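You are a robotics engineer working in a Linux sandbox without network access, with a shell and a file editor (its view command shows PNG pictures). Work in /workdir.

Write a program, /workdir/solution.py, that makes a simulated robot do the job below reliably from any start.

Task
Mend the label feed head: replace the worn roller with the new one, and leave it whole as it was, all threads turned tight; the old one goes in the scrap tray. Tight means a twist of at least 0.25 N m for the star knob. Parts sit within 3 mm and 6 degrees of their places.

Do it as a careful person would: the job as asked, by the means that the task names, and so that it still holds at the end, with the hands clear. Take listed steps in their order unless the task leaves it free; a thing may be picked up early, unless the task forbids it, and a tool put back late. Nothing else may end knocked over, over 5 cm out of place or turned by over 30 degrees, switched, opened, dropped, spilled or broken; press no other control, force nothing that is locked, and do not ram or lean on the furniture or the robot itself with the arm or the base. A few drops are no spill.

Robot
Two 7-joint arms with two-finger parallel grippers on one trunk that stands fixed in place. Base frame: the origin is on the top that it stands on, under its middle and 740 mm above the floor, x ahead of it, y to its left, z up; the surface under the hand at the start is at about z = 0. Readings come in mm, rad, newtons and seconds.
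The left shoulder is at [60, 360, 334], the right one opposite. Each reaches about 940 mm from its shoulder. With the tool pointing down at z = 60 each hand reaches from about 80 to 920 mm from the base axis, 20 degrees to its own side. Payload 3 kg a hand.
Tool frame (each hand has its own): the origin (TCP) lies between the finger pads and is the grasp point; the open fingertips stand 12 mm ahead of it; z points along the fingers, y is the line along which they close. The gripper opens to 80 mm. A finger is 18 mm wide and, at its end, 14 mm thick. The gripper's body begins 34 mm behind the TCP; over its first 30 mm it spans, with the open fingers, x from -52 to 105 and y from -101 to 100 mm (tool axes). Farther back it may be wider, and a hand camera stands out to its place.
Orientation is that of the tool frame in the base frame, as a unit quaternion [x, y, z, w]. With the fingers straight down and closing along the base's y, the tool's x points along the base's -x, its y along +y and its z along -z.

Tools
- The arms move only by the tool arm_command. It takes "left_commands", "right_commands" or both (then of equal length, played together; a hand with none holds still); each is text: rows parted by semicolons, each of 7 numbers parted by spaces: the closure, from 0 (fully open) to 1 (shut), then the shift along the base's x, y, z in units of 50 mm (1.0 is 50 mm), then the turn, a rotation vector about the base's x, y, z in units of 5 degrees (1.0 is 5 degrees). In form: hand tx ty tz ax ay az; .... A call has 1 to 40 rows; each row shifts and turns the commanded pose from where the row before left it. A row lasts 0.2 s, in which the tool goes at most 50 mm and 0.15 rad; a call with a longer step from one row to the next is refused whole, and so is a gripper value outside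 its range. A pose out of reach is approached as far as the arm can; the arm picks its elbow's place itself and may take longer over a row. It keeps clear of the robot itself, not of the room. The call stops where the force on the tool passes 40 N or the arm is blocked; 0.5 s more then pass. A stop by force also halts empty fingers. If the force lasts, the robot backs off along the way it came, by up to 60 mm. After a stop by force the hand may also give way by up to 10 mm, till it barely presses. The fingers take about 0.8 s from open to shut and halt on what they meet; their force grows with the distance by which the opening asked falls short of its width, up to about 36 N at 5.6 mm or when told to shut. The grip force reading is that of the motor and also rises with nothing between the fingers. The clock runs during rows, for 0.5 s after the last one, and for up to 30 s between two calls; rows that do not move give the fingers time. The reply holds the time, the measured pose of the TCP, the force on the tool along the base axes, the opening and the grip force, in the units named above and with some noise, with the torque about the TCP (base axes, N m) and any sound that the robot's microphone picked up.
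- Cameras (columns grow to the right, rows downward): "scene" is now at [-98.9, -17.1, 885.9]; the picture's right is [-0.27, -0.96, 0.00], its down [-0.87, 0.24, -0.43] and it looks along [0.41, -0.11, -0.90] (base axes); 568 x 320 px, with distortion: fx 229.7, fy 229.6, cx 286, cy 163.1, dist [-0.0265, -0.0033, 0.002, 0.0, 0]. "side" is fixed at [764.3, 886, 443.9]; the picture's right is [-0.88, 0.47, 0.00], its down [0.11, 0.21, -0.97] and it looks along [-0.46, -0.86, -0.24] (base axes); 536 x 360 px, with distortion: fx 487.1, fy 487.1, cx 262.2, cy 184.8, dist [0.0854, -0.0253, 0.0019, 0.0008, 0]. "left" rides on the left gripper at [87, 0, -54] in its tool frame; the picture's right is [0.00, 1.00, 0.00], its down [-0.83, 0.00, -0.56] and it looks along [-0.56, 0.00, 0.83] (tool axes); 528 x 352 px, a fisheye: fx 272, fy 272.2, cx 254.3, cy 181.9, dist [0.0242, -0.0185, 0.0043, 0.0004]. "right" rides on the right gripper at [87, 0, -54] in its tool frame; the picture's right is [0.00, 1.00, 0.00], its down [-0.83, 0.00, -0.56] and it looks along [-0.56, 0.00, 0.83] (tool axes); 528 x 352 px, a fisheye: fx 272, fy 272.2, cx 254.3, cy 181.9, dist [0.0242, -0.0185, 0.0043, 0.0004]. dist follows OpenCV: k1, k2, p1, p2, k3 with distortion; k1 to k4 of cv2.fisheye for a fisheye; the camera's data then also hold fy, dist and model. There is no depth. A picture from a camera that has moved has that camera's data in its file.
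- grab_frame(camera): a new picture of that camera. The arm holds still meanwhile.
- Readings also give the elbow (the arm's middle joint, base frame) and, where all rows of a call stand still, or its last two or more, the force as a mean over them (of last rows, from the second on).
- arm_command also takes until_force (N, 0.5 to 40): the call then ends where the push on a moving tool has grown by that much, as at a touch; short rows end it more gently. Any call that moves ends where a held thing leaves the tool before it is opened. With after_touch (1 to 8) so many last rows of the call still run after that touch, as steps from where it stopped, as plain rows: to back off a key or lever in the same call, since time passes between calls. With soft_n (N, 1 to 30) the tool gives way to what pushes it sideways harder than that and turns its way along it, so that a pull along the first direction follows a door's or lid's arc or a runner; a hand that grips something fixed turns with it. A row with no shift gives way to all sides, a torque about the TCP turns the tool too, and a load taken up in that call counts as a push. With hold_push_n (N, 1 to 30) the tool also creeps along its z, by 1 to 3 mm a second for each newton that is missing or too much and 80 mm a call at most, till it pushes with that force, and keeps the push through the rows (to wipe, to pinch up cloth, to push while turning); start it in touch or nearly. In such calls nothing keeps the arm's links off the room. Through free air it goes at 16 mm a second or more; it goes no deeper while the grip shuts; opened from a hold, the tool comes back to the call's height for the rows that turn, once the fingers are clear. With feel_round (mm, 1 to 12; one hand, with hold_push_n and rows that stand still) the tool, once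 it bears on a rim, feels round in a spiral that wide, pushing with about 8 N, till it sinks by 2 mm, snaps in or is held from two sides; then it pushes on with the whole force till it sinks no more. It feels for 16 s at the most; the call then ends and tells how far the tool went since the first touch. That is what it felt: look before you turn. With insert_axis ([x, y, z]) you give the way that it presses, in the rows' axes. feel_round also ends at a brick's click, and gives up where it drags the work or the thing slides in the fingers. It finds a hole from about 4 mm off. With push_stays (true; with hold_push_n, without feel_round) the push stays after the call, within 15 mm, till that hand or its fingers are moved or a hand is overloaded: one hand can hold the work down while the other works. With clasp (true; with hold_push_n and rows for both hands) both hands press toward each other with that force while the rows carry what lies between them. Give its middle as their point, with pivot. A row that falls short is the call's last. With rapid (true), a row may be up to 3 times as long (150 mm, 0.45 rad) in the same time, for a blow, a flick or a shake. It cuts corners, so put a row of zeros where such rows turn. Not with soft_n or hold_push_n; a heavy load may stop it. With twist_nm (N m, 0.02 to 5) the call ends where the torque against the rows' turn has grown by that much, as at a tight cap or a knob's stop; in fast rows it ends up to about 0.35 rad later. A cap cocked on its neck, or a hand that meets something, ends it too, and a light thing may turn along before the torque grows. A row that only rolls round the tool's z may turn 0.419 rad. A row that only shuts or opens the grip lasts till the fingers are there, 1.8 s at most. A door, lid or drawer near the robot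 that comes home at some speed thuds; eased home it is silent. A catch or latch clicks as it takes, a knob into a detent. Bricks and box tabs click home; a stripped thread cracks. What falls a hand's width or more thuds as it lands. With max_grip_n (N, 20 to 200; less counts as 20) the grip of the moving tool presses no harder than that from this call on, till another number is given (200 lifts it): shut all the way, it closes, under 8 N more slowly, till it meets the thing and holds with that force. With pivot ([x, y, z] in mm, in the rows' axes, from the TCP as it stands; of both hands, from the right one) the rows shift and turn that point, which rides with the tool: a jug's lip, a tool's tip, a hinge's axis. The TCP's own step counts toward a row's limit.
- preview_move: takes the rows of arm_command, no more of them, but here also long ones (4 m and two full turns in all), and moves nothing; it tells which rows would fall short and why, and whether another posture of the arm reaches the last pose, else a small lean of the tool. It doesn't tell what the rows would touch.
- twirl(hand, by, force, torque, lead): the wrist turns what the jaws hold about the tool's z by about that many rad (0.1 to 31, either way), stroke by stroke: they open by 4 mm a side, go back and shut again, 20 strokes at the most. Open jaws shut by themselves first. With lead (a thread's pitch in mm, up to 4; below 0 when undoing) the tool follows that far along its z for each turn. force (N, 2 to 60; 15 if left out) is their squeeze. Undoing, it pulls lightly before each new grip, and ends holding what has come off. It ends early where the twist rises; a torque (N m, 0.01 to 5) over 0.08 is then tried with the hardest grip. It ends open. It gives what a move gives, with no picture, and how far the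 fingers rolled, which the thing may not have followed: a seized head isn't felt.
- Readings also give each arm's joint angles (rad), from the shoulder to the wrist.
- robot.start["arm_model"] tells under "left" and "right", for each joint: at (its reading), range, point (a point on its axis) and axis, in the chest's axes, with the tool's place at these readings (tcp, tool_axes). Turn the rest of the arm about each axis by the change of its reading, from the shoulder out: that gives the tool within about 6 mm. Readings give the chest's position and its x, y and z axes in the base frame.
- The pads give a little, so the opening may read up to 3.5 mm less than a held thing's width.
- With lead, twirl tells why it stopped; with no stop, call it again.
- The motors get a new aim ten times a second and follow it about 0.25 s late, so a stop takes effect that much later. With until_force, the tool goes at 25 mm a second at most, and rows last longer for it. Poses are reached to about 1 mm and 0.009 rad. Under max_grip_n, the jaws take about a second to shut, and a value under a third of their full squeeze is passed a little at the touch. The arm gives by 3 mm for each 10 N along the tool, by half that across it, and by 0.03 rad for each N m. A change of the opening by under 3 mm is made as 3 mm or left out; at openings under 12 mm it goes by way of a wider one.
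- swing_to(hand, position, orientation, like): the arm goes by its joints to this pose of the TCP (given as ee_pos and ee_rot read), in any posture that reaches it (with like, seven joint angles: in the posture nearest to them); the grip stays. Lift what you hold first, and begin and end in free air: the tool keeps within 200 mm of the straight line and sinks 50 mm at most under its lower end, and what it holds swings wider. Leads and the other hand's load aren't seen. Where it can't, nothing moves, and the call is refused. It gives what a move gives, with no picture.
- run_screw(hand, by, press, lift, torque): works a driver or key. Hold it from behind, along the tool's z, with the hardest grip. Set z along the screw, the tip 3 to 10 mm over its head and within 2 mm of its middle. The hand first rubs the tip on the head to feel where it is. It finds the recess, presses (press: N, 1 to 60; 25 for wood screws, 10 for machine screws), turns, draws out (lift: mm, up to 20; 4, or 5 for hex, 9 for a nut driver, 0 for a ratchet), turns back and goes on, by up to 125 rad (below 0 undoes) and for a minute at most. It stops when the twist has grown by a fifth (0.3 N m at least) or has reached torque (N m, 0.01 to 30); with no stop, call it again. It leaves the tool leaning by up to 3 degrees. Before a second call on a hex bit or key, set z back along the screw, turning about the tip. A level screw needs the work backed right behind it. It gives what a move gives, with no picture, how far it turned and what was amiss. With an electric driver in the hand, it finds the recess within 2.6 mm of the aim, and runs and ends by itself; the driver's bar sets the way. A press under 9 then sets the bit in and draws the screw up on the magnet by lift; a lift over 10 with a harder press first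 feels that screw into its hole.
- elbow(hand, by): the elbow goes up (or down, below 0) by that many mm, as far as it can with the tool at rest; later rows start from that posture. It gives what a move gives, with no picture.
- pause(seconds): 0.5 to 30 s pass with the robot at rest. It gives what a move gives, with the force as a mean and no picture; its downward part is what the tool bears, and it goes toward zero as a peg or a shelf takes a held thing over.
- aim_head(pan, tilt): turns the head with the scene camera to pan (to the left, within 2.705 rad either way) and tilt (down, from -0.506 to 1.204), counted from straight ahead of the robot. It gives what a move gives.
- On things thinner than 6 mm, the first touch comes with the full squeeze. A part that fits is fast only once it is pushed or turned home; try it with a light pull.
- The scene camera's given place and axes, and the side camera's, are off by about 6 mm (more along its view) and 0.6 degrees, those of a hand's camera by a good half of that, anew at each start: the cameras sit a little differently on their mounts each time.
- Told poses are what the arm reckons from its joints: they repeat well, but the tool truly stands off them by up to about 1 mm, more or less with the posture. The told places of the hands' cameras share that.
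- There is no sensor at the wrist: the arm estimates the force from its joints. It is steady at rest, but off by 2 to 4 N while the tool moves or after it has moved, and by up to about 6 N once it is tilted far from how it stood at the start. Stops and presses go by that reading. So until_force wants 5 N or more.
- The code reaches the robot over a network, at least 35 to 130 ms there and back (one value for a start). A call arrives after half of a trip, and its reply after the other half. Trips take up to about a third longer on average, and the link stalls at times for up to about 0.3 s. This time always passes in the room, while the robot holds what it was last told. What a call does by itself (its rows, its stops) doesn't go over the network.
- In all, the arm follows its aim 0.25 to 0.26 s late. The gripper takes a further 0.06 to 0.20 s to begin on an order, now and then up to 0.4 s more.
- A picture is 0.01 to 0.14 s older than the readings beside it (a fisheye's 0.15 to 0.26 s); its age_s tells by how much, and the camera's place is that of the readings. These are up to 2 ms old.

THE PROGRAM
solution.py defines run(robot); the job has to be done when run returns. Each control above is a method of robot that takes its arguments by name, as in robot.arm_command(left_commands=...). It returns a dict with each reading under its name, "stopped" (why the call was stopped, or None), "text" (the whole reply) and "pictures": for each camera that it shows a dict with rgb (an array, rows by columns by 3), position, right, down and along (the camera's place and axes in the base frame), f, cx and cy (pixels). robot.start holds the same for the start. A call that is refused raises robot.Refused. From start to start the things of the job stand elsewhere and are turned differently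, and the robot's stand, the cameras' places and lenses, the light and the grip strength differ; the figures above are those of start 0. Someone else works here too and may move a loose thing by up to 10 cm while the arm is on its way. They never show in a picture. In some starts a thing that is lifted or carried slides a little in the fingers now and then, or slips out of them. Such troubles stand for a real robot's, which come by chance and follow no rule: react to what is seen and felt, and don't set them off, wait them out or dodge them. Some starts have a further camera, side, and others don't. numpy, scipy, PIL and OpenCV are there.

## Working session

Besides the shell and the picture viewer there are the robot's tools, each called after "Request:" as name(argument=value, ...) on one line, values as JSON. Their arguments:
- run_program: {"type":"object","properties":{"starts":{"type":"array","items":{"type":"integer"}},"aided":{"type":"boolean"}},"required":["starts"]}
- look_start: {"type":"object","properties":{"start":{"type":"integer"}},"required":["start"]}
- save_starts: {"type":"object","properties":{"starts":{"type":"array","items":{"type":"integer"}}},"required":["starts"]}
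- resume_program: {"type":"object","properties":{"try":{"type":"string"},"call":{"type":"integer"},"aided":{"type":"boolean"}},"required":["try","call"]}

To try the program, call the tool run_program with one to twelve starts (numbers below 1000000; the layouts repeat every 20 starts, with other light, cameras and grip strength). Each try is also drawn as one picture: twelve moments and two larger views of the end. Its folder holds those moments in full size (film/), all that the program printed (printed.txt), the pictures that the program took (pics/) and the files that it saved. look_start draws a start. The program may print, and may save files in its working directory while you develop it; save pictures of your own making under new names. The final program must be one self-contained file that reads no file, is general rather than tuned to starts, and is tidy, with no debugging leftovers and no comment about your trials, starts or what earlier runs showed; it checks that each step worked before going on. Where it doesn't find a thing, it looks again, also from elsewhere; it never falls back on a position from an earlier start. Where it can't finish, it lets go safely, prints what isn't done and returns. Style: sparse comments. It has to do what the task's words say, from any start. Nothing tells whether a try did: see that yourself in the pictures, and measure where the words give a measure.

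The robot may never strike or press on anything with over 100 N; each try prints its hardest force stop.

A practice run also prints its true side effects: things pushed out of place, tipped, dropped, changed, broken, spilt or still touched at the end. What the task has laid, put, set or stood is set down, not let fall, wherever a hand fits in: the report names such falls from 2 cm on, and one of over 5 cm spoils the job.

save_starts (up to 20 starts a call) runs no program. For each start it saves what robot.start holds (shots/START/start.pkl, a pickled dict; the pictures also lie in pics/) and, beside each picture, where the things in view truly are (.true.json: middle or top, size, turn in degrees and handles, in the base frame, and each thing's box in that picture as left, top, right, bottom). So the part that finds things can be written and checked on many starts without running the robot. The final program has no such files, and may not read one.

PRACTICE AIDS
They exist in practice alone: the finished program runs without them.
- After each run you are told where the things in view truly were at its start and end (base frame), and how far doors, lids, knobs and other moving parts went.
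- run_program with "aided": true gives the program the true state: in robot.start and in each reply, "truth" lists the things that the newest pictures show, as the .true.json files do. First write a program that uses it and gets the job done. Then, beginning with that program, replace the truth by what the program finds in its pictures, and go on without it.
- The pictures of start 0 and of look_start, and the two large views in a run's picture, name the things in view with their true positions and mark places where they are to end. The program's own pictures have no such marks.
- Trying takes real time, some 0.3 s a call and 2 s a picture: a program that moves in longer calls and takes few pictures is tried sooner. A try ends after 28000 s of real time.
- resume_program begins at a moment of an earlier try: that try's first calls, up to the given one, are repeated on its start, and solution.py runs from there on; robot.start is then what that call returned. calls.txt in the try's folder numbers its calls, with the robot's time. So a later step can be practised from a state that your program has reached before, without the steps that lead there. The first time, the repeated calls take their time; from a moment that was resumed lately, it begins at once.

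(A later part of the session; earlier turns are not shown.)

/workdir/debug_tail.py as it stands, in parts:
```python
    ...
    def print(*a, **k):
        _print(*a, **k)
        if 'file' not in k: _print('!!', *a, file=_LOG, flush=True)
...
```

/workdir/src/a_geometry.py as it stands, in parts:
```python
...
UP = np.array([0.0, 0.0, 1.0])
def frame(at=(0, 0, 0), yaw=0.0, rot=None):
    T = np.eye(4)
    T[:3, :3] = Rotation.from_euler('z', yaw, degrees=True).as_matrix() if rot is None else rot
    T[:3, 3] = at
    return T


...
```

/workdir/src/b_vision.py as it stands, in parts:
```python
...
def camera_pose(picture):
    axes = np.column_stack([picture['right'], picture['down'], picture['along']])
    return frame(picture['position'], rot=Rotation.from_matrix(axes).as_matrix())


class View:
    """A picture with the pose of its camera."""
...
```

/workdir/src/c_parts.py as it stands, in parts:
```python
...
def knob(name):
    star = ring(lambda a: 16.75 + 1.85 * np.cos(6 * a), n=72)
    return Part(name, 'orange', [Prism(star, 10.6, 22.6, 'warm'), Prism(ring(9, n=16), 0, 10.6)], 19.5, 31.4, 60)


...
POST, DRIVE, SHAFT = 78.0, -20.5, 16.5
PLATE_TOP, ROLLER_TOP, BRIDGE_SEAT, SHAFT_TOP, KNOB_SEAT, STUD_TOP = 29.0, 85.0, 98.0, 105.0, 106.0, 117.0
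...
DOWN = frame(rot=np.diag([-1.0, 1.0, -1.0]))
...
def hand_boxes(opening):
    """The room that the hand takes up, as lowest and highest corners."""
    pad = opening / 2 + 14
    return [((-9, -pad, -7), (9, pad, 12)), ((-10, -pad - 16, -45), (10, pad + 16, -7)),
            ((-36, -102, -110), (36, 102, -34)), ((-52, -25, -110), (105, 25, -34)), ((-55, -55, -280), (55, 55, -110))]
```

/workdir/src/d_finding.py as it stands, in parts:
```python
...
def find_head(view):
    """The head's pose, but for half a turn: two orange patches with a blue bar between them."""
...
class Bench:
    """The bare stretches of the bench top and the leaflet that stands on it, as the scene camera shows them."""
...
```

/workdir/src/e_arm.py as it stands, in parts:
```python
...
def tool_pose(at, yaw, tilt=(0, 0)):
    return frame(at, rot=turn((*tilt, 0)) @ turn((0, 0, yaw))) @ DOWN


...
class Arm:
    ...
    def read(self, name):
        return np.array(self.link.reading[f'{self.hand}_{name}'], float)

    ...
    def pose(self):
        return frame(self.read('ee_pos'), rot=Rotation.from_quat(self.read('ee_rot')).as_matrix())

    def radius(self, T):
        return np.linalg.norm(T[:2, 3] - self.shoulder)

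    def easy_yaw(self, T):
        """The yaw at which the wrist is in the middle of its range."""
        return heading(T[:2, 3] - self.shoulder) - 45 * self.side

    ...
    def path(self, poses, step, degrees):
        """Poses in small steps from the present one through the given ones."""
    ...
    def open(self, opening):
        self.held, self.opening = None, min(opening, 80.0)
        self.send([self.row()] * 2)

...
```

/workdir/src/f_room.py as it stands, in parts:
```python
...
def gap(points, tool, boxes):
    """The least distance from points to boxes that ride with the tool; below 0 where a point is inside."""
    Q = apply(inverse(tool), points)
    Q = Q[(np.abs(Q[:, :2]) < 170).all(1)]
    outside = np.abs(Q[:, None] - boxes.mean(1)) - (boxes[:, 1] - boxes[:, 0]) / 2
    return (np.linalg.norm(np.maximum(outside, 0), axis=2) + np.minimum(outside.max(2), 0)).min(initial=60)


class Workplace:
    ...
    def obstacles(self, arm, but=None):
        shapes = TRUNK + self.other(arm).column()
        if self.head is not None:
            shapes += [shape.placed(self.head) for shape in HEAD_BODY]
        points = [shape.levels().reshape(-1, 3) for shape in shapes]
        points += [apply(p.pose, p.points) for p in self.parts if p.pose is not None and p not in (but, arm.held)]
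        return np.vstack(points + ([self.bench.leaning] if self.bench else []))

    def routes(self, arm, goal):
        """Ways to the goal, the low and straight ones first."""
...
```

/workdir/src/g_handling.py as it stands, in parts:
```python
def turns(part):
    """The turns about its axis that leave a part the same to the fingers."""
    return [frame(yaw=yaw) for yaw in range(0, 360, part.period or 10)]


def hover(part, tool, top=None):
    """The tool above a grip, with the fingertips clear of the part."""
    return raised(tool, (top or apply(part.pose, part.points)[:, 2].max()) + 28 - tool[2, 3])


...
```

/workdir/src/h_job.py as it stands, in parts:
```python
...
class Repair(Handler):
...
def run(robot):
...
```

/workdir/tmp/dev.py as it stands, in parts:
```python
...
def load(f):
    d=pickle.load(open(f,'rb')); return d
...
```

```bash
cd /workdir; for s in 7 18 2; do echo == $s; grep -v '^      t=' runs/012_start$s/log.txt | cut -c1-420 | awk '!seen[$0]++' | tail -42; done
```

```text
== 7
  > pull_off bridge t=249.5
    travel right  v013 -> [305.2  50.2 145. ] yaw [90.1  0.   0. ] twist -14
  > lay_aside right bridge  t=262.8
    measure_hold  v014 True hold [-0.4  0.  -0.4] y-179.8 l0.3 at [305.1  50.2 131.2] y-90.0 l0.1 | true [305.0, 50.0, 135.0] y-90.0 l0 err [0.2 0.2 0.2] q [0.93]
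    travel right  v014 -> [ 440.2 -459.7   43.4] yaw [59.9 -0.3 -0.2] twist 30
  > set_down right bridge  t=269.3
    measure_hold  v015 True hold [-0.4  0.  -0.3] y-179.9 l0.3 at [ 440.4 -460.6   30.1] y-120.0 l0.2 | true [441.0, -461.0, 34.0] y-120.0 l0 err [-0.6  0.4  0.1] q [0.93]
    sight right bridge v016 [ 440.2 -460.     0.2] y-120.0 l0.0 (was [ 440. -460.    0.] y-119.9 l0.0) | true [440.0, -460.0, 4.0] y-120.0 l0 err [0.2 0.  0.2] q [1.0, 0.05, 0.07, 0.74, 0.05, 0.06]
  > take_off collar t=276.4
  > pull_off collar t=276.4
    travel right  v016 -> [305.2  33.7 133. ] yaw [100.1   0.    0. ] twist -3
  > lay_aside right collar  t=294.2
    measure_hold  v017 True hold [-0.5  0.   0.7] y169.9 l0.2 at [305.4  33.3 119.3] y-89.9 l0.3 | true [305.0, 33.0, 125.0] y-90.0 l0 err [0.4 0.3 0.3] q [0.99]
    travel right  v017 -> [319.5 260.   42.8] yaw [180.2  -0.1   0.2] twist 68
  > set_down right collar  t=300.0
    measure_hold  v018 True hold [-0.6  0.1  0.8] y169.9 l0.4 at [319.7 260.6  30.7] y-9.8 l0.3 | true [319.0, 261.0, 36.0] y-10.0 l0 err [ 0.7 -0.4  0.7] q [0.94]
    sight right collar v019 [319.9 260.2   0. ] y-9.9 l0.0 (was [320. 260.   0.] y-9.9 l0.0) | true [320.0, 260.0, 6.0] y-10.0 l0 err [-0.1  0.2  0. ] q [1.0]
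  > scrap  t=307.3
  > pull_off worn roller t=307.3
    travel right  v019 -> [305.2  33.7 133. ] yaw [110.1   0.    0. ] twist 7
    measure_hold  v020 True hold [-0.4  0.1  1.2] y159.7 l0.2 at [304.9  33.3 119.1] y-89.9 l0.1 | true [305.0, 33.0, 147.0] y-90.0 l0 err [-0.   0.2  0.1] q [0.96]
    travel right  v020 -> [ 349.3 -225.   127.8] yaw [11.   0.   0.2] twist -59
    sight right scrap tray v021 [ 350.8 -220.    -0.1] y90.0 l0.0 (was [ 348.9 -225.     0. ] y90.8 l0.0) | true [350.0, -220.0, 19.0] y-90.0 l0 err [ 0.8 -0.  -0.1] q [0.72, 0.15, 0.7]
  > set_down right worn roller  t=331.9
    measure_hold  v022 True hold [-0.5  0.1  1.2] y159.7 l0.3 at [ 349.7 -225.4   79.6] y170.5 l0.3 | true [350.0, -225.0, 107.0] y171.0 l0 err [-0.5 -0.5  0.6] q [0.95]
  > put_back new roller t=339.9
  > pick right new roller t=339.9
!! Trying again: the right arm finds no clear way.
  > put_back new roller t=341.1
  > pick right new roller t=341.1
  > put_back new roller t=342.4
  > pick right new roller t=342.4
  > put_back new roller t=343.6
  > pick right new roller t=343.6
  > put_back new roller t=344.7
  > pick right new roller t=344.7
  > put_back new roller t=346.0
  > pick right new roller t=346.0
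!! Stopped, as it went wrong too often. Not done: put on the new roller; put on the collar; put on the bridge; tighten the first star knob; tighten the second star knob; check the head.
  > withdraw  t=347.2
    travel right  v022 -> [ 330. -640.  400.] yaw [-0.  0.  0.] twist 1
!! robot time 352.7 real 513 pictures 22
== 18
  > pull_off bridge t=244.0
    travel right  v013 -> [255. 100. 145.] yaw [90.2  0.   0. ] twist -22
  > lay_aside right bridge  t=256.3
    measure_hold  v014 True hold [1.  0.2 0.6] y-180.0 l0.4 at [254.9 101.3 131.6] y-89.8 l0.3 | true [255.0, 101.0, 135.0] y-90.0 l0 err [-0.1  0.3  0.6] q [0.86]
    travel right  v014 -> [ 519.7 -301.    42.4] yaw [60.1  0.3  0.3] twist 8
  > set_down right bridge  t=261.7
    measure_hold  v015 True hold [1.  0.3 0.7] y-180.0 l0.6 at [ 519.2 -300.7   30.5] y-119.7 l0.5 | true [519.0, -301.0, 34.0] y-120.0 l0 err [0.1 0.3 0.5] q [0.87]
    sight right bridge v016 [ 520.2 -299.8    0.1] y-119.9 l0.0 (was [ 520. -300.    0.] y-119.8 l0.0) | true [520.0, -300.0, 4.0] y-120.0 l0 err [0.2 0.2 0.1] q [0.9, 0.05, 0.07, 0.68, 0.07, 0.08]
  > take_off collar t=268.3
  > pull_off collar t=268.3
    travel right  v016 -> [255.1  83.5 133. ] yaw [110.2   0.    0. ] twist -1
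  > lay_aside right collar  t=284.7
    measure_hold  v017 True hold [1.  0.1 0.2] y160.2 l0.4 at [254.9  84.1 119.2] y-89.8 l0.4 | true [255.0, 83.0, 125.0] y-91.0 l0 err [-0.1  1.2  0.2] q [0.9]
    travel right  v017 -> [119.  140.1  43.3] yaw [-10.   -0.3  -0.2] twist -138
  > set_down right collar  t=293.3
    measure_hold  v018 True hold [0.6 0.1 0.5] y160.2 l0.2 at [119.8 138.8  30.3] y150.4 l0.5 | true [119.0, 139.0, 36.0] y150.0 l1 err [ 0.8 -0.2  0.3] q [0.88]
    sight right collar v019 [120.4 141.   -0. ] y150.2 l0.0 (was [120. 140.   0.] y150.2 l0.0) | true [120.0, 141.0, 6.0] y149.0 l0 err [ 0.4  0.  -0. ] q [0.97]
  > scrap  t=300.0
  > pull_off worn roller t=300.0
    travel right  v019 -> [255.1  83.5 133. ] yaw [110.2   0.    0. ] twist -1
    measure_hold  v020 True hold [0.6 0.1 0.6] y159.8 l0.2 at [254.1  83.7 118.9] y-89.8 l0.2 | true [254.0, 83.0, 146.0] y-90.0 l0 err [0.  0.7 0.9] q [0.8]
    travel right  v020 -> [ 295.4 -155.7  128.4] yaw [86.8  0.2  0.2] twist 1
    sight right scrap tray v021 [ 300.1 -169.9   -0.1] y90.2 l0.0 (was [ 297.6 -174.9    0. ] y96.6 l0.0) | true [300.0, -170.0, 19.0] y-90.0 l0 err [ 0.1  0.1 -0.1] q [0.77, 0.05, 0.75]
  > set_down right worn roller  t=321.8
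    measure_hold  v022 True hold [0.5 0.2 0.7] y159.8 l0.3 at [ 295.9 -154.8   79.5] y-113.7 l0.4 | true [296.0, -155.0, 107.0] y-114.0 l0 err [-0.1  0.   0.5] q [0.79]
  > put_back new roller t=329.1
  > pick right new roller t=329.1
!! Trying again: the right arm finds no clear way.
  > put_back new roller t=330.3
  > pick right new roller t=330.3
  > put_back new roller t=331.5
  > pick right new roller t=331.5
  > put_back new roller t=332.7
  > pick right new roller t=332.7
  > put_back new roller t=333.8
  > pick right new roller t=333.8
  > put_back new roller t=334.9
  > pick right new roller t=334.9
!! Stopped, as it went wrong too often. Not done: put on the new roller; put on the collar; put on the bridge; tighten the first star knob; tighten the second star knob; check the head.
  > withdraw  t=336.1
    travel right  v022 -> [ 330. -640.  400.] yaw [-0.  0.  0.] twist 1
!! robot time 341.9 real 507 pictures 22
== 2
  > survey  t=0.0
    travel left  v000 -> [330. 640. 400.] yaw [0. 0. 0.] twist -1
    travel right  v000 -> [ 330. -640.  400.] yaw [-0.  0.  0.] twist 1
    travel left  v001 -> [ 261.4 -203.5  195. ] yaw [-180.2    0.     0. ] twist -65
    travel left  v002 -> [ 255.1 -148.7  195. ] yaw [-240.9    0.     0. ] twist -127
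    travel left  v003 -> [ 254.9 -258.7  195. ] yaw [-120.9    0.     0. ] twist -3
    travel left  v004 -> [ 255.  -203.7  195. ] yaw [-0.9  0.   0. ] twist 115
    calibrate left    v005 q=0.68 [ 255.1 -200.1    0. ] y-90.0 l0.0 mount [ 1.1 -3.3 -0.2] q [0.89, 0.89, 0.86, 0.89, 0.9, 0.89, 0.68]
    calibrate left    v005 q=0.57 [ 255.2 -200.1    0. ] y-90.0 l0.0 mount [ 1.1 -3.3 -0.2] q [0.57]
  > take_off first star knob t=31.0
  > pull_off first star knob t=31.0
    travel left  v005 -> [ 255.1 -122.1  156.6] yaw [-233.    0.    0.] twist -120
  > lay_aside left first star knob  t=133.6
    measure_hold  v007 True hold [ 0.5  0.1 -1. ] y-120.2 l0.5 at [ 255.3 -122.   131.1] y-89.3 l0.3 | true [255.0, -122.0, 143.0] y-89.0 l0 err [ 0.4  0.  -0.6] q [0.8]
    travel left  v007 -> [239.9  20.5  50.5] yaw [-89.8  -0.5   0.2] twist 17
  > set_down left first star knob  t=139.2
    measure_hold  v008 True hold [ 0.2  0.1 -0.6] y-120.0 l0.2 at [241.3  19.9  30.5] y150.3 l0.4 | true [241.0, 21.0, 42.0] y150.0 l0 err [ 0.3 -1.1 -0.2] q [0.7]
    sight left first star knob v009 [239.2  19.7   0. ] y149.7 l0.0 (was [240.  20.   0.] y150.0 l0.0) | true [239.0, 20.0, 12.0] y150.0 l0 err [ 0.2 -0.3 -0.7] q [0.8, 0.8, 0.81]
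  > take_off second star knob t=145.8
  > pull_off second star knob t=145.8
!! Trying again: the left arm finds no clear way.
  > take_off second star knob t=147.0
  > pull_off second star knob t=147.0
  > take_off second star knob t=155.9
  > pull_off second star knob t=155.9
  > take_off second star knob t=166.0
  > pull_off second star knob t=166.0
  > take_off second star knob t=177.1
  > pull_off second star knob t=177.1
  > take_off second star knob t=188.7
  > pull_off second star knob t=188.7
!! Stopped, as it went wrong too often. Not done: take off the second star knob; take off the bridge; take off the collar; put the worn roller in the scrap tray; put on the new roller; put on the collar; put on the bridge; tighten the first star knob; tighten the second star knob; check the head.
  > withdraw  t=200.9
    travel left  v009 -> [330. 640. 400.] yaw [0. 0. 0.] twist -1
!! robot time 218.1 real 328 pictures 9
```

```bash
cd /workdir && grep -v '^      t=' runs/012_start15/log.txt | cut -c1-300
```

```text
  > survey  t=0.0
    travel left  v000 -> [330. 640. 400.] yaw [0. 0. 0.] twist -1
    travel right  v000 -> [ 330. -640.  400.] yaw [-0.  0.  0.] twist 1
    travel left  v001 -> [ 308.9 -255.1  195. ] yaw [-180.8    0.     0. ] twist -68
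    travel left  v002 -> [ 310.5 -192.4  195. ] yaw [-237.6    0.     0. ] twist -127
    travel left  v003 -> [ 310.5 -302.4  195. ] yaw [-117.6    0.     0. ] twist -3
    travel left  v004 -> [ 310.5 -247.4  195. ] yaw [2.4 0.  0. ] twist 115
    calibrate left    v005 q=0.74 [ 305.1 -250.     0. ] y-90.1 l0.0 mount [-3.5  2.7 -1.4] q [0.94, 0.94, 0.95, 0.83, 0.83, 0.82, 0.74]
    calibrate left    v005 q=0.62 [ 305.1 -250.     0. ] y-90.1 l0.0 mount [-3.5  2.7 -1.5] q [0.62]
  > take_off first star knob t=32.0
  > pull_off first star knob t=32.0
    travel left  v005 -> [ 305.3 -172.   156.6] yaw [-230.2    0.     0. ] twist -120
  > lay_aside left first star knob  t=135.3
    measure_hold  v007 True hold [-0.2 -0.2  0.2] y-120.3 l0.8 at [ 305.1 -172.   131. ] y-88.8 l0.6 | true [305.0, -171.0, 142.0] y-88.0 l0 err [ 0.1 -0.9  0.3] q (0.61, 0.7, 28)
    travel left  v007 -> [ 480.3 -179.9   49.3] yaw [-29.8   0.1  -0.8] twist 67
  > set_down left first star knob  t=139.9
    measure_hold  v008 True hold [ 0.4 -0.1 -0.5] y-120.6 l0.4 at [ 481.  -180.3   29.7] y-150.5 l0.6 | true [480.0, -180.0, 41.0] y-150.0 l0 err [ 0.8 -0.3  0. ] q [0.71]
    sight left first star knob v009 [ 479.2 -181.    -0. ] y-149.4 l0.0 (was [ 480. -180.    0.] y-150.1 l0.0) | true [479.0, -181.0, 12.0] y-149.0 l0 err [ 0.2  0.  -0.7] q [0.81, 0.81, 0.81]
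  > take_off second star knob t=146.6
  > pull_off second star knob t=146.6
    travel left  v009 -> [ 304.9 -328.   156.6] yaw [-235.4    0.     0. ] twist -120
  > lay_aside left second star knob  t=242.6
    measure_hold  v011 True hold [-0.2 -0.  -0. ] y-120.5 l0.5 at [ 304.1 -327.7  130.5] y-88.9 l0.4 | true [304.0, -328.0, 142.0] y-88.0 l0 err [ 0.2  0.3 -0.2] q (0.61, 0.67, 28)
    travel left  v011 -> [ 140.2 -140.1   49.5] yaw [-29.6  -0.2  -0.4] twist 96
  > set_down left second star knob  t=252.3
    measure_hold  v012 True hold [ 0.3  0.1 -0.4] y-120.4 l0.5 at [ 142.  -140.8   30.5] y-149.7 l0.8 | true [141.0, -140.0, 42.0] y-149.0 l0 err [ 0.9 -0.8 -0.2] q [0.66]
    sight left second star knob v013 [ 139.  -139.8   -0. ] y-149.9 l0.0 (was [ 140. -140.    0.] y-150.1 l0.0) | true [139.0, -139.0, 12.0] y-150.0 l0 err [ 0.  -0.8 -0.7] q [0.82, 0.82, 0.82]
  > take_off bridge t=258.9
  > pull_off bridge t=258.9
    travel left  v013 -> [ 305.1 -250.   145. ] yaw [-90.1   0.    0. ] twist 23
  > lay_aside left bridge  t=270.6
    measure_hold  v014 True hold [ 0.5 -0.  -0. ] y-0.3 l0.2 at [ 305.1 -250.6  131.2] y-90.1 l0.1 | true [305.0, -250.0, 135.0] y-90.0 l0 err [ 0.1 -0.6  0.2] q [0.98]
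    travel left  v014 -> [519.7 180.5  43. ] yaw [-59.9   0.2   0. ] twist 6
  > set_down left bridge  t=275.9
    measure_hold  v015 True hold [ 0.5  0.  -0. ] y-0.3 l0.2 at [520.  180.2  30.5] y-60.4 l0.3 | true [520.0, 180.0, 34.0] y-60.0 l1 err [-0.   0.2  0.5] q [0.94]
    sight left bridge v016 [520.  180.1   0.1] y-59.8 l0.0 (was [520. 180.   0.] y-60.1 l0.0) | true [520.0, 180.0, 4.0] y-60.0 l0 err [-0.   0.1  0.1] q [1.0, 0.05, 0.06, 0.75, 0.05, 0.05]
  > take_off collar t=282.7
  > pull_off collar t=282.7
    travel left  v016 -> [ 305.1 -266.5  133. ] yaw [-110.1    0.     0. ] twist 4
  > lay_aside left collar  t=296.4
    measure_hold  v017 True hold [ 0.4 -0.   0.3] y20.1 l0.6 at [ 305.7 -267.   119. ] y-90.1 l0.2 | true [306.0, -266.0, 125.0] y-89.0 l0 err [-0.4 -1.   0. ] q [0.97]
    travel left  v017 -> [239.8 -39.6  43.2] yaw [-50.3  -0.6   0. ] twist 61
  > set_down left collar  t=301.7
    measure_hold  v018 True hold [ 0.3 -0.1  0.4] y20.1 l0.6 at [239.4 -39.1  30.4] y-30.3 l0.3 | true [239.0, -39.0, 36.0] y-29.0 l0 err [ 0.4 -0.1  0.4] q [0.98]
    sight left collar v019 [239.3 -40.3  -0. ] y-30.1 l0.0 (was [240. -40.   0.] y-30.1 l0.0) | true [239.0, -39.0, 6.0] y-29.0 l0 err [ 0.3 -1.3 -0. ] q [1.0]
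  > scrap  t=308.6
  > pull_off worn roller t=308.6
    travel left  v019 -> [ 305.1 -266.5  133. ] yaw [-110.1    0.     0. ] twist 4
  > lay_aside left worn roller  t=323.9
    measure_hold  v020 True hold [ 0.5 -0.   0.1] y20.2 l0.3 at [ 305.4 -267.2  118.9] y-90.1 l0.2 | true [305.0, -267.0, 147.0] y-90.0 l0 err [ 0.3 -0.2 -0.1] q [0.97]
    travel left  v020 -> [340.1  20.5  79.9] yaw [-100.4   -0.2    0.2] twist -5
  > set_down left worn roller  t=329.2
    measure_hold  v021 True hold [-0.1  0.   0.6] y20.2 l0.4 at [340.   21.   29.6] y-80.1 l0.6 | true [340.0, 21.0, 57.0] y-80.0 l0 err [0.  0.3 0.6] q [0.89]
    sight left worn roller v022 [340.3  19.6   0. ] y-80.1 l0.0 (was [340.  20.   0.] y-80.1 l0.0) | true [340.0, 20.0, 28.0] y-80.0 l0 err [ 0.3 -0.4  0. ] q [0.99]
    travel left  v022 -> [330. 640. 400.] yaw [0. 0. 0.] twist -1
  > pick right worn roller t=342.9
    travel right  v022 -> [340.3  19.6 109. ] yaw [28.6  0.   0. ] twist -70
    travel right  v023 -> [340.3  19.6 109. ] yaw [168.6   0.    0. ] twist 70
    calibrate right    v024 q=0.96 [339.7  20.4   0. ] y-80.1 l0.0 mount [-3.  -0.5 -2.6] q [0.96]
    travel right  v024 -> [339.7  20.4  84. ] yaw [99.9 -0.   0. ] twist 1
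    sight right worn roller v025 [339.9  20.7   0. ] y-80.1 l0.0 (was [339.7  20.4   0. ] y-80.1 l0.0) | true [340.0, 20.0, 28.0] y-80.0 l0 err [-0.1  0.7  0. ] q [0.98]
    measure_hold  v026 True hold [0.4 0.2 0.5] y-179.8 l0.5 at [339.8  20.5  25.2] y-80.1 l0.2 | true [340.0, 20.0, 53.0] y-80.0 l0 err [-0.3  0.6  0.2] q [0.93]
    travel right  v026 -> [ 350.7 -500.4  128.5] yaw [20.5  0.1 -0.4] twist 1
    sight right scrap tray v027 [ 351.2 -520.2   -0.1] y90.0 l0.0 (was [ 347.8 -519.9    0. ] y80.7 l0.0) | true [350.0, -520.0, 19.0] y-90.0 l0 err [ 1.2 -0.2 -0.1] q [0.69, 0.69, 0.09]
  > set_down right worn roller  t=373.5
    measure_hold  v028 True hold [0.5 0.2 0.5] y-179.8 l0.6 at [ 351.1 -499.9   79.1] y-159.3 l0.2 | true [351.0, -500.0, 107.0] y-159.0 l0 err [0.2 0.2 0.1] q [0.83]
  > put_back new roller t=381.5
    travel right  v028 -> [ 330. -640.  400.] yaw [-0.  0.  0.] twist 1
  > pick left new roller t=385.4
    travel left  v028 -> [238.1  75.9  84. ] yaw [-100.    0.    0.] twist 3
    sight left new roller v029 [237.6  75.   -0. ] y0.0 l0.0 (was [238.1  75.9   0. ] y0.0 l0.0) | true [238.0, 76.0, 28.0] y16.0 l0 err [-0.4 -1.  -0. ] q [1.0]
  > put_on new roller t=400.3
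    measure_hold  v030 True hold [0.4 0.  0.3] y99.4 l0.3 at [237.7  74.9  24.9] y-0.0 l0.2 | true [238.0, 76.0, 53.0] y16.0 l0 err [-0.3 -1.1 -0.1] q [0.94]
    travel left  v030 -> [ 305.2 -266.2  168.7] yaw [-109.5    0.2    0.3] twist 4
    measure_hold  v031 True hold [ 0.4 -0.   0.3] y99.4 l0.4 at [ 304.9 -265.9  119.8] y-10.4 l0.2 | true [305.0, -265.0, 148.0] y5.0 l0 err [-0.1 -0.8 -0.2] q [0.97]
  > put_back collar t=417.7
  > pick left collar t=417.7
    travel left  v031 -> [239.3 -40.3  40. ] yaw [-100.1    0.    -0. ] twist 11
    sight left collar v032 [239. -40.  -0.] y-30.1 l0.0 (was [239.3 -40.3  -0. ] y-30.1 l0.0) | true [239.0, -39.0, 6.0] y-29.0 l0 err [ 0. -1. -0.] q [0.99]
  > put_on collar t=430.1
    measure_hold  v033 True hold [-0.6  0.   0.4] y69.9 l0.4 at [239.2 -39.5  25.4] y-30.1 l0.4 | true [239.0, -39.0, 31.0] y-34.0 l0 err [ 0.2 -0.5  0.4] q [0.95]
    travel left  v033 -> [ 304.8 -267.   132.1] yaw [-110.    -0.3   -0.3] twist 4
    measure_hold  v034 True hold [-0.1 -0.   0. ] y69.9 l0.4 at [ 304.7 -267.1  118.6] y-40.3 l0.5 | true [305.0, -266.0, 125.0] y-44.0 l1 err [-0.2 -1.1 -0.4] q [0.94]
  > put_back bridge t=441.8
  > pick left bridge t=441.8
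    travel left  v034 -> [520.  180.1  36.1] yaw [-59.8  -0.   -0. ] twist 7
    sight left bridge v035 [519.9 180.    0.2] y-59.8 l0.0 (was [520.  180.1   0.1] y-59.8 l0.0) | true [520.0, 180.0, 4.0] y-60.0 l0 err [-0.1 -0.   0.2] q [1.0, 0.05, 0.08, 0.75, 0.06, 0.05]
  > put_on bridge t=454.3
    measure_hold  v036 True hold [-0.4  0.   0.1] y-0.1 l0.3 at [519.7 180.4  25.3] y-59.8 l0.2 | true [519.0, 181.0, 29.0] y-60.0 l0 err [ 0.7 -0.6  0.3] q [0.96]
    travel left  v036 -> [ 305.1 -250.4  143.9] yaw [-90.    0.3  -0.2] twist 23
    measure_hold  v037 True hold [-0.4  0.   0.2] y-0.1 l0.5 at [ 305.2 -250.7  131.3] y-90.0 l0.5 | true [305.0, -250.0, 135.0] y-90.0 l0 err [ 0.2 -0.6  0.3] q [0.95]
  > screw_on first star knob t=470.1
  > pick left first star knob t=470.1
    travel left  v037 -> [ 479.2 -181.    50.6] yaw [-29.4   0.    0. ] twist 68
    sight left first star knob v038 [ 479.6 -181.1   -0. ] y-149.6 l0.0 (was [ 479.2 -181.    -0. ] y-149.4 l0.0) | true [479.0, -181.0, 12.0] y-149.0 l0 err [ 0.6 -0.1 -0.7] q [0.81, 0.81, 0.82]
  > put_on first star knob t=481.5
    measure_hold  v039 True hold [-0.1  0.1  0.1] y-119.8 l0.5 at [ 479.5 -180.4   24.5] y-149.7 l0.4 | true [479.0, -180.0, 36.0] y-150.0 l0 err [ 0.5 -0.5 -0.2] q [0.78]
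    travel left  v039 -> [ 305.2 -172.1  150.4] yaw [-90.3  -0.5   0. ] twist 20
    measure_hold  v040 True hold [ 0.  -0.1 -0. ] y-119.9 l0.3 at [ 305.4 -171.8  131.7] y150.0 l0.1 | true [305.0, -171.0, 143.0] y150.0 l0 err [ 0.4 -0.8 -0. ] q [0.76]
    measure_hold  v041 True hold [ 0.1  0.  -0.1] y120.0 l0.1 at [ 305.5 -172.   105.6] y130.8 l0.3 | true [305.0, -172.0, 117.0] y131.0 l0 err [ 0.4 -0.1 -0.1] q [0.78]
  > screw_on second star knob t=610.2
  > pick left second star knob t=610.2
    travel left  v041 -> [ 139.  -139.8   50.6] yaw [-29.9   0.    0. ] twist 96
    sight left second star knob v042 [ 139.1 -139.6   -0. ] y-150.2 l0.0 (was [ 139.  -139.8   -0. ] y-149.9 l0.0) | true [139.0, -139.0, 12.0] y-150.0 l0 err [ 0.1 -0.6 -0.7] q [0.81, 0.81, 0.81]
  > put_on second star knob t=621.9
    measure_hold  v043 True hold [0.  0.1 1. ] y-120.0 l0.4 at [ 139.2 -139.9   25.4] y-150.2 l0.4 | true [139.0, -139.0, 37.0] y-150.0 l0 err [ 0.3 -0.9 -0.3] q [0.75]
    travel left  v043 -> [ 304.9 -327.9  149.5] yaw [-150.1   -0.4    0.1] twist -35
    measure_hold  v044 True hold [0.1 0.  0.8] y-120.2 l0.3 at [ 304.3 -328.5  131.1] y89.9 l0.4 | true [305.0, -328.0, 143.0] y90.0 l0 err [-0.6 -0.5 -0.6] q [0.76]
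    measure_hold  v045 True hold [ 0.2 -0.1  0.4] y-179.9 l0.3 at [ 305.1 -328.1  107.3] y149.9 l0.3 | true [305.0, -328.0, 119.0] y150.0 l0 err [ 0.1 -0.2 -0.4] q [0.81]
    measure_hold  v046 True hold [0.2 0.  0.5] y-120.0 l0.1 at [ 305.1 -328.   105.7] y61.7 l0.1 | true [305.0, -328.0, 117.0] y62.0 l0 err [ 0.1 -0.  -0. ] q [0.8]
  > inspect  t=753.4
    travel left  v046 -> [ 305.1 -250.   195. ] yaw [-180.1    0.     0. ] twist -67
  > withdraw  t=756.6 q (0.61, 0.92, 9)
    travel left  v047 -> [330. 640. 400.] yaw [0. 0. 0.] twist -1
!! The feed head is mended.
!! robot time 765.0 real 1048 pictures 47
```

```bash
cd /workdir && ls runs/012_start18/film; python mont.py tmp/a.png 2 1.6 0 runs/012_start7/film/$(ls runs/012_start7/film | tail -3 | head -1) runs/012_start18/film/$(ls runs/012_start18/film | tail -3| head -1) runs/012_start2/film/$(ls runs/012_start2/film | tail -3| head -1) runs/012_start15/film/$(ls runs/012_start15/film | tail -3| head -1); cat mont.py
```

```text
00_0s.png
01_17s.png
02_46s.png
03_67s.png
04_85s.png
05_112s.png
06_134s.png
07_169s.png
08_202s.png
09_239s.png
10_296s.png
11_342s.png
import sys,cv2,numpy as np,pickle
# mont.py out cols scale flip files...
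out,cols,sc,flip=sys.argv[1],int(sys.argv[2]),float(sys.argv[3]),int(sys.argv[4])
ims=[]
for f in sys.argv[5:]:
    im=pickle.load(open(f,'rb'))['pic']['rgb'][...,::-1] if f.endswith('.pkl') else cv2.imread(f)
    if flip: im=im[::-1,::-1]
    im=cv2.resize(np.ascontiguousarray(im),None,fx=sc,fy=sc,interpolation=cv2.INTER_CUBIC)
    cv2.putText(im,'/'.join(f.split('/')[-3:])[-40:],(5,15),0,0.5,(0,255,0),1)
    ims.append(im)
h=max(i.shape[0] for i in ims);w=max(i.shape[1] for i in ims)
ims=[cv2.copyMakeBorder(i,0,h-i.shape[0],0,w-i.shape[1],0) for i in ims]
while len(ims)%cols: ims.append(np.zeros_like(ims[0]))
cv2.imwrite(out,np.vstack([np.hstack(ims[k:k+cols]) for k in range(0,len(ims),cols)]))
```

View /workdir/tmp/a.png

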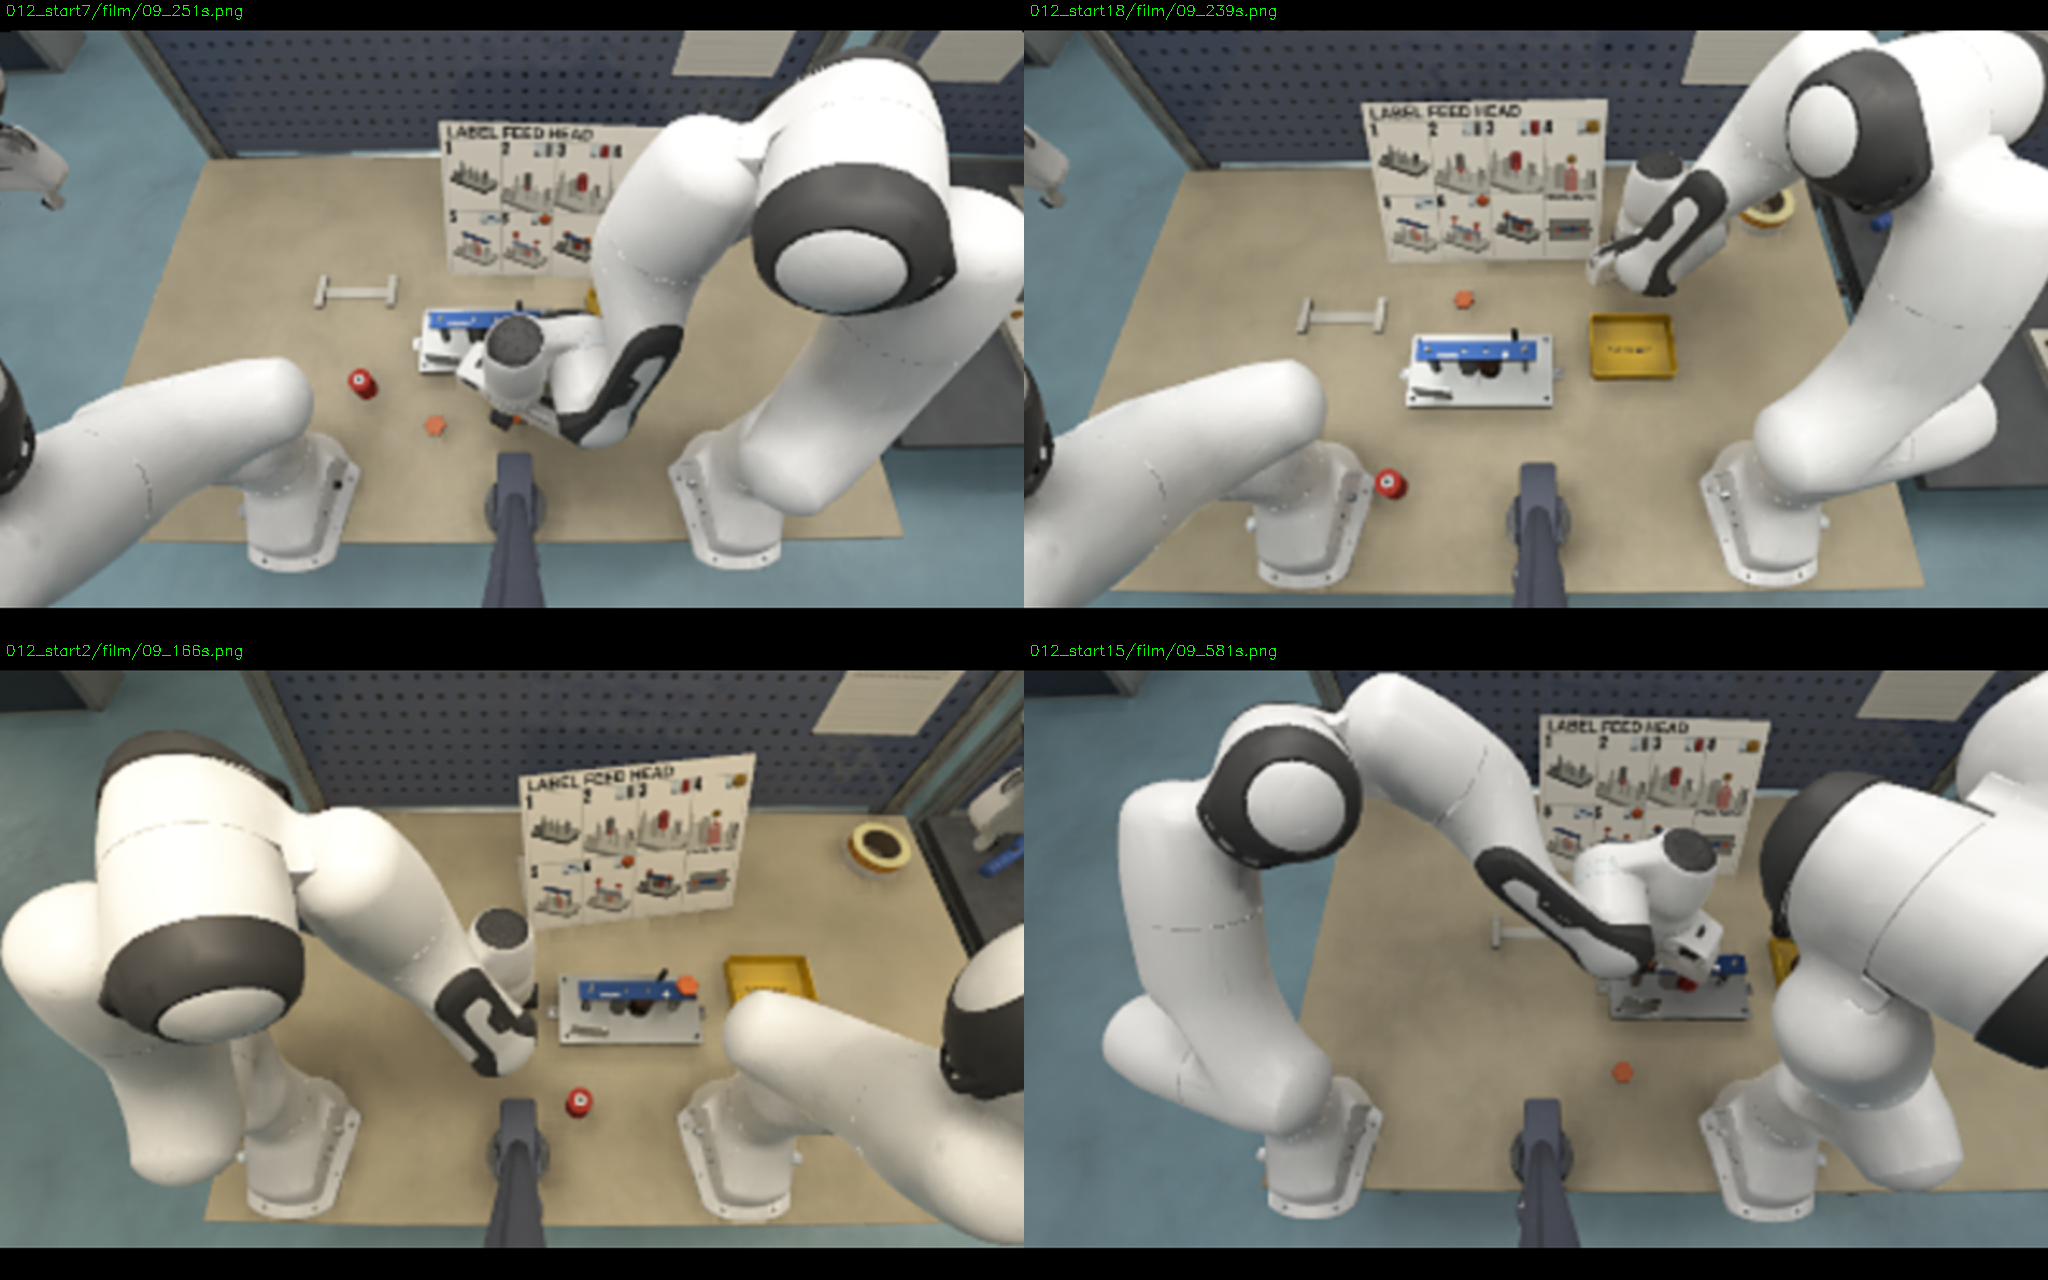

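```bash
cd /workdir && cat > tmp/mock.py <<'E'
exec(open('/workdir/tmp/dev.py').read())
np.set_printoptions(precision=1,suppress=True,linewidth=200)
class Mock:
    class Refused(Exception): pass
    def __init__(s,start): s.start=start
    def preview_move(s,**k): return {'text':'ok'}
def rebuild(run,n):
    st=int(run.split('start')[1])%20
    robot=Mock(load(f'/workdir/shots/{st}/start.pkl')); job=Repair(robot)
    d=load(f'/workdir/runs/{run}/v{n:03d}.pkl'); job.link.reading=d['read']; job.head=d['head']
    for p in job.parts: p.pose=d['poses'][p.name]
    s=load(f'/workdir/runs/{run}/v001.pkl'); scene=View(s['pic'],camera_pose(s['pic'])); rough=find_head(scene)
    scene.pose=frame(job.head[:3,3]-rough[:3,3])@scene.pose; job.bench=Bench(scene,job.head); job.scene=scene
    job.arm=min(job.arms,key=lambda arm:abs(arm.radius(job.head)-530))
    for part,x,z,top in ((job.knobs[0],-POST,KNOB_SEAT,STUD_TOP),(job.knobs[1],POST,KNOB_SEAT,STUD_TOP),(job.bridge,0,BRIDGE_SEAT,STUD_TOP),(job.collar,SHAFT,ROLLER_TOP,SHAFT_TOP),(job.worn,SHAFT,PLATE_TOP,SHAFT_TOP),(job.new,SHAFT,PLATE_TOP,SHAFT_TOP)):
        part.seat,part.pin_top=job.head@frame((x,0,z)),top
    return job,d
E
cat > tmp/r1.py <<'E'
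exec(open('/workdir/tmp/mock.py').read())
job,d=rebuild('012_start2',9); arm=job.arm; arm.opening=49; knob=job.knobs[1]
tool=tool_pose(knob.pose[:3,3]+knob.grip*UP,arm.easy_yaw(knob.seat)-120); goal=hover(knob,tool)
pts,boxes=job.obstacles(arm),arm.boxes()
print(gap(pts,arm.pose,boxes),gap(pts,goal,boxes),d['read']['right_joint angles'])
for way in list(job.routes(arm,goal))[:60:5]:
    print([T[:3,3] for T in way],[round(gap(pts,T,boxes)) for T in arm.path(way,20,15)])
for r in ('012_start7','012_start18'):
    job,d=rebuild(r,22); arm=job.arm; part=job.new; print(part.pose[:3,3],d['read']['left_joint angles'])
    pts=job.obstacles(arm,part)
    print([round(gap(pts,part.pose@T@frame(part.grip*UP)@DOWN,np.array(hand_boxes(66),float))) for T in turns(part)])
E
python tmp/r1.py
```

```text
15.951668414332797 3.399999999999949 [-0.445, -0.562, -0.302, 2.417, -0.168, 1.269, -0.653]
[array([239.6,  20. , 156.6]), array([ 247.4, -129.1,  156.6]), array([ 255.2, -278.1,  156.6]), array([ 255.2, -278.1,  156.6])] [16, 34, 51, 60, 60, 60, 60, 60, 60, 55, 42, 31, 28, 28, 28, 28, 28, 29, 15, 5, 3, 3, 3, 3]
[array([239.6,  20. ,  60.6]), array([ 187.5, -132.2,  156.6]), array([ 255.2, -278.1,  156.6]), array([ 255.2, -278.1,  156.6])] [16, 26, 36, 36, 24, 20, 11, 4, 11, 23, 37, 45, 30, 18, 7, 3, 3, 3, 3, 3, 3, 3]
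[array([239.6,  20. , 165. ]), array([ 247.4, -129.1,  165. ]), array([ 255.2, -278.1,  165. ]), array([ 255.2, -278.1,  156.6])] [16, 35, 54, 60, 60, 60, 60, 60, 60, 60, 50, 38, 36, 36, 36, 36, 36, 29, 15, 3, -5, -5, -5, 3]
[array([239.6,  20. ,  60.6]), array([ 187.5, -132.2,  165. ]), array([ 255.2, -278.1,  165. ]), array([ 255.2, -278.1,  156.6])] [16, 26, 36, 36, 26, 23, 14, 7, 16, 29, 43, 45, 30, 17, 6, -4, -5, -5, -5, -5, -5, 3]
[array([239.6,  20. , 200. ]), array([ 247.4, -129.1,  200. ]), array([ 255.2, -278.1,  200. ]), array([ 255.2, -278.1,  156.6])] [16, 35, 53, 60, 60, 60, 60, 60, 60, 60, 60, 60, 60, 60, 60, 60, 60, 60, 47, 29, 15, 3, -7, -17, -28, -26, -11, 3]
[array([239.6,  20. ,  60.6]), array([ 307.3, -125.9,  200. ]), array([ 255.2, -278.1,  200. ]), array([ 255.2, -278.1,  156.6])] [16, 26, 39, 42, 36, 40, 37, 33, 37, 46, 56, 60, 60, 60, 60, 60, 46, 28, 13, 0, -13, -28, -26, -11, 3]
[array([239.6,  20. , 200. ]), array([ 387.2, -121.8,  200. ]), array([ 255.2, -278.1,  156.6])] [16, 35, 53, 60, 60, 60, 60, 60, 60, 60, 60, 60, 60, 60, 60, 60, 60, 58, 42, 29, 39, 49, 58, 60, 60, 50, 36, 22, 7, -1, 3]
[array([239.6,  20. , 260. ]), array([ 247.4, -129.1,  260. ]), array([ 255.2, -278.1,  260. ]), array([ 255.2, -278.1,  156.6])] [16, 35, 54, 60, 60, 60, 60, 60, 60, 60, 60, 60, 60, 60, 60, 60, 60, 60, 60, 60, 60, 47, 29, 15, 3, -7, -17, -28, -28, -28, -28, -28, -14, 3]
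[array([239.6,  20. ,  60.6]), array([ 307.3, -125.9,  260. ]), array([ 255.2, -278.1,  260. ]), array([ 255.2, -278.1,  156.6])] [16, 26, 41, 48, 47, 53, 50, 50, 57, 60, 60, 60, 60, 60, 60, 60, 60, 60, 46, 28, 13, 0, -13, -28, -28, -28, -28, -28, -14, 3]
[array([239.6,  20. , 260. ]), array([ 387.2, -121.8,  260. ]), array([ 255.2, -278.1,  156.6])] [16, 35, 54, 60, 60, 60, 60, 60, 60, 60, 60, 60, 60, 60, 60, 60, 60, 60, 60, 60, 60, 60, 54, 60, 60, 60, 60, 60, 60, 50, 33, 18, 4, -5, 3]
[array([239.6,  20. , 340. ]), array([ 247.4, -129.1,  340. ]), array([ 255.2, -278.1,  340. ]), array([ 255.2, -278.1,  156.6])] [16, 35, 55, 60, 60, 60, 60, 60, 60, 60, 60, 60, 60, 60, 60, 60, 60, 60, 60, 60, 60, 60, 60, 60, 60, 47, 29, 15, 3, -7, -17, -26, -28, -28, -28, -28, -28, -28, -28, -28, -15, 3]
[array([239.6,  20. ,  60.6]), array([ 307.3, -125.9,  340. ]), array([ 255.2, -278.1,  340. ]), array([ 255.2, -278.1,  156.6])] [16, 26, 42, 54, 55, 60, 60, 60, 60, 60, 60, 60, 60, 60, 60, 60, 60, 60, 60, 60, 60, 60, 46, 28, 13, 0, -13, -26, -28, -28, -28, -28, -28, -28, -28, -28, -15, 3]Traceback (most recent call last):
  File "/workdir/tmp/r1.py", line 9, in <module>
    job,d=rebuild(r,22); arm=job.arm; part=job.new; print(part.pose[:3,3],d['read']['left_joint angles'])
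          ~~~~~~~^^^^^^
  File "<string>", line 9, in rebuild
  File "all", line 621, in __init__
TypeError: 'Part' object is not callable
```

```bash
cd /workdir && python mont.py tmp/a.png 2 1.7 0 shots/18/pics/*side.png shots/0/pics/*side.png shots/7/pics/*side.png shots/2/pics/*side.png 2>&1 | tail -1; ls shots/*/pics/*side.png
```

```text
shots/0/pics/000_side.png
shots/1/pics/000_side.png
shots/10/pics/000_side.png
shots/11/pics/000_side.png
shots/12/pics/000_side.png
shots/13/pics/000_side.png
shots/14/pics/000_side.png
shots/15/pics/000_side.png
shots/16/pics/000_side.png
shots/17/pics/000_side.png
shots/18/pics/000_side.png
shots/19/pics/000_side.png
shots/2/pics/000_side.png
shots/3/pics/000_side.png
shots/4/pics/000_side.png
shots/5/pics/000_side.png
shots/6/pics/000_side.png
shots/7/pics/000_side.png
shots/8/pics/000_side.png
shots/9/pics/000_side.png
```

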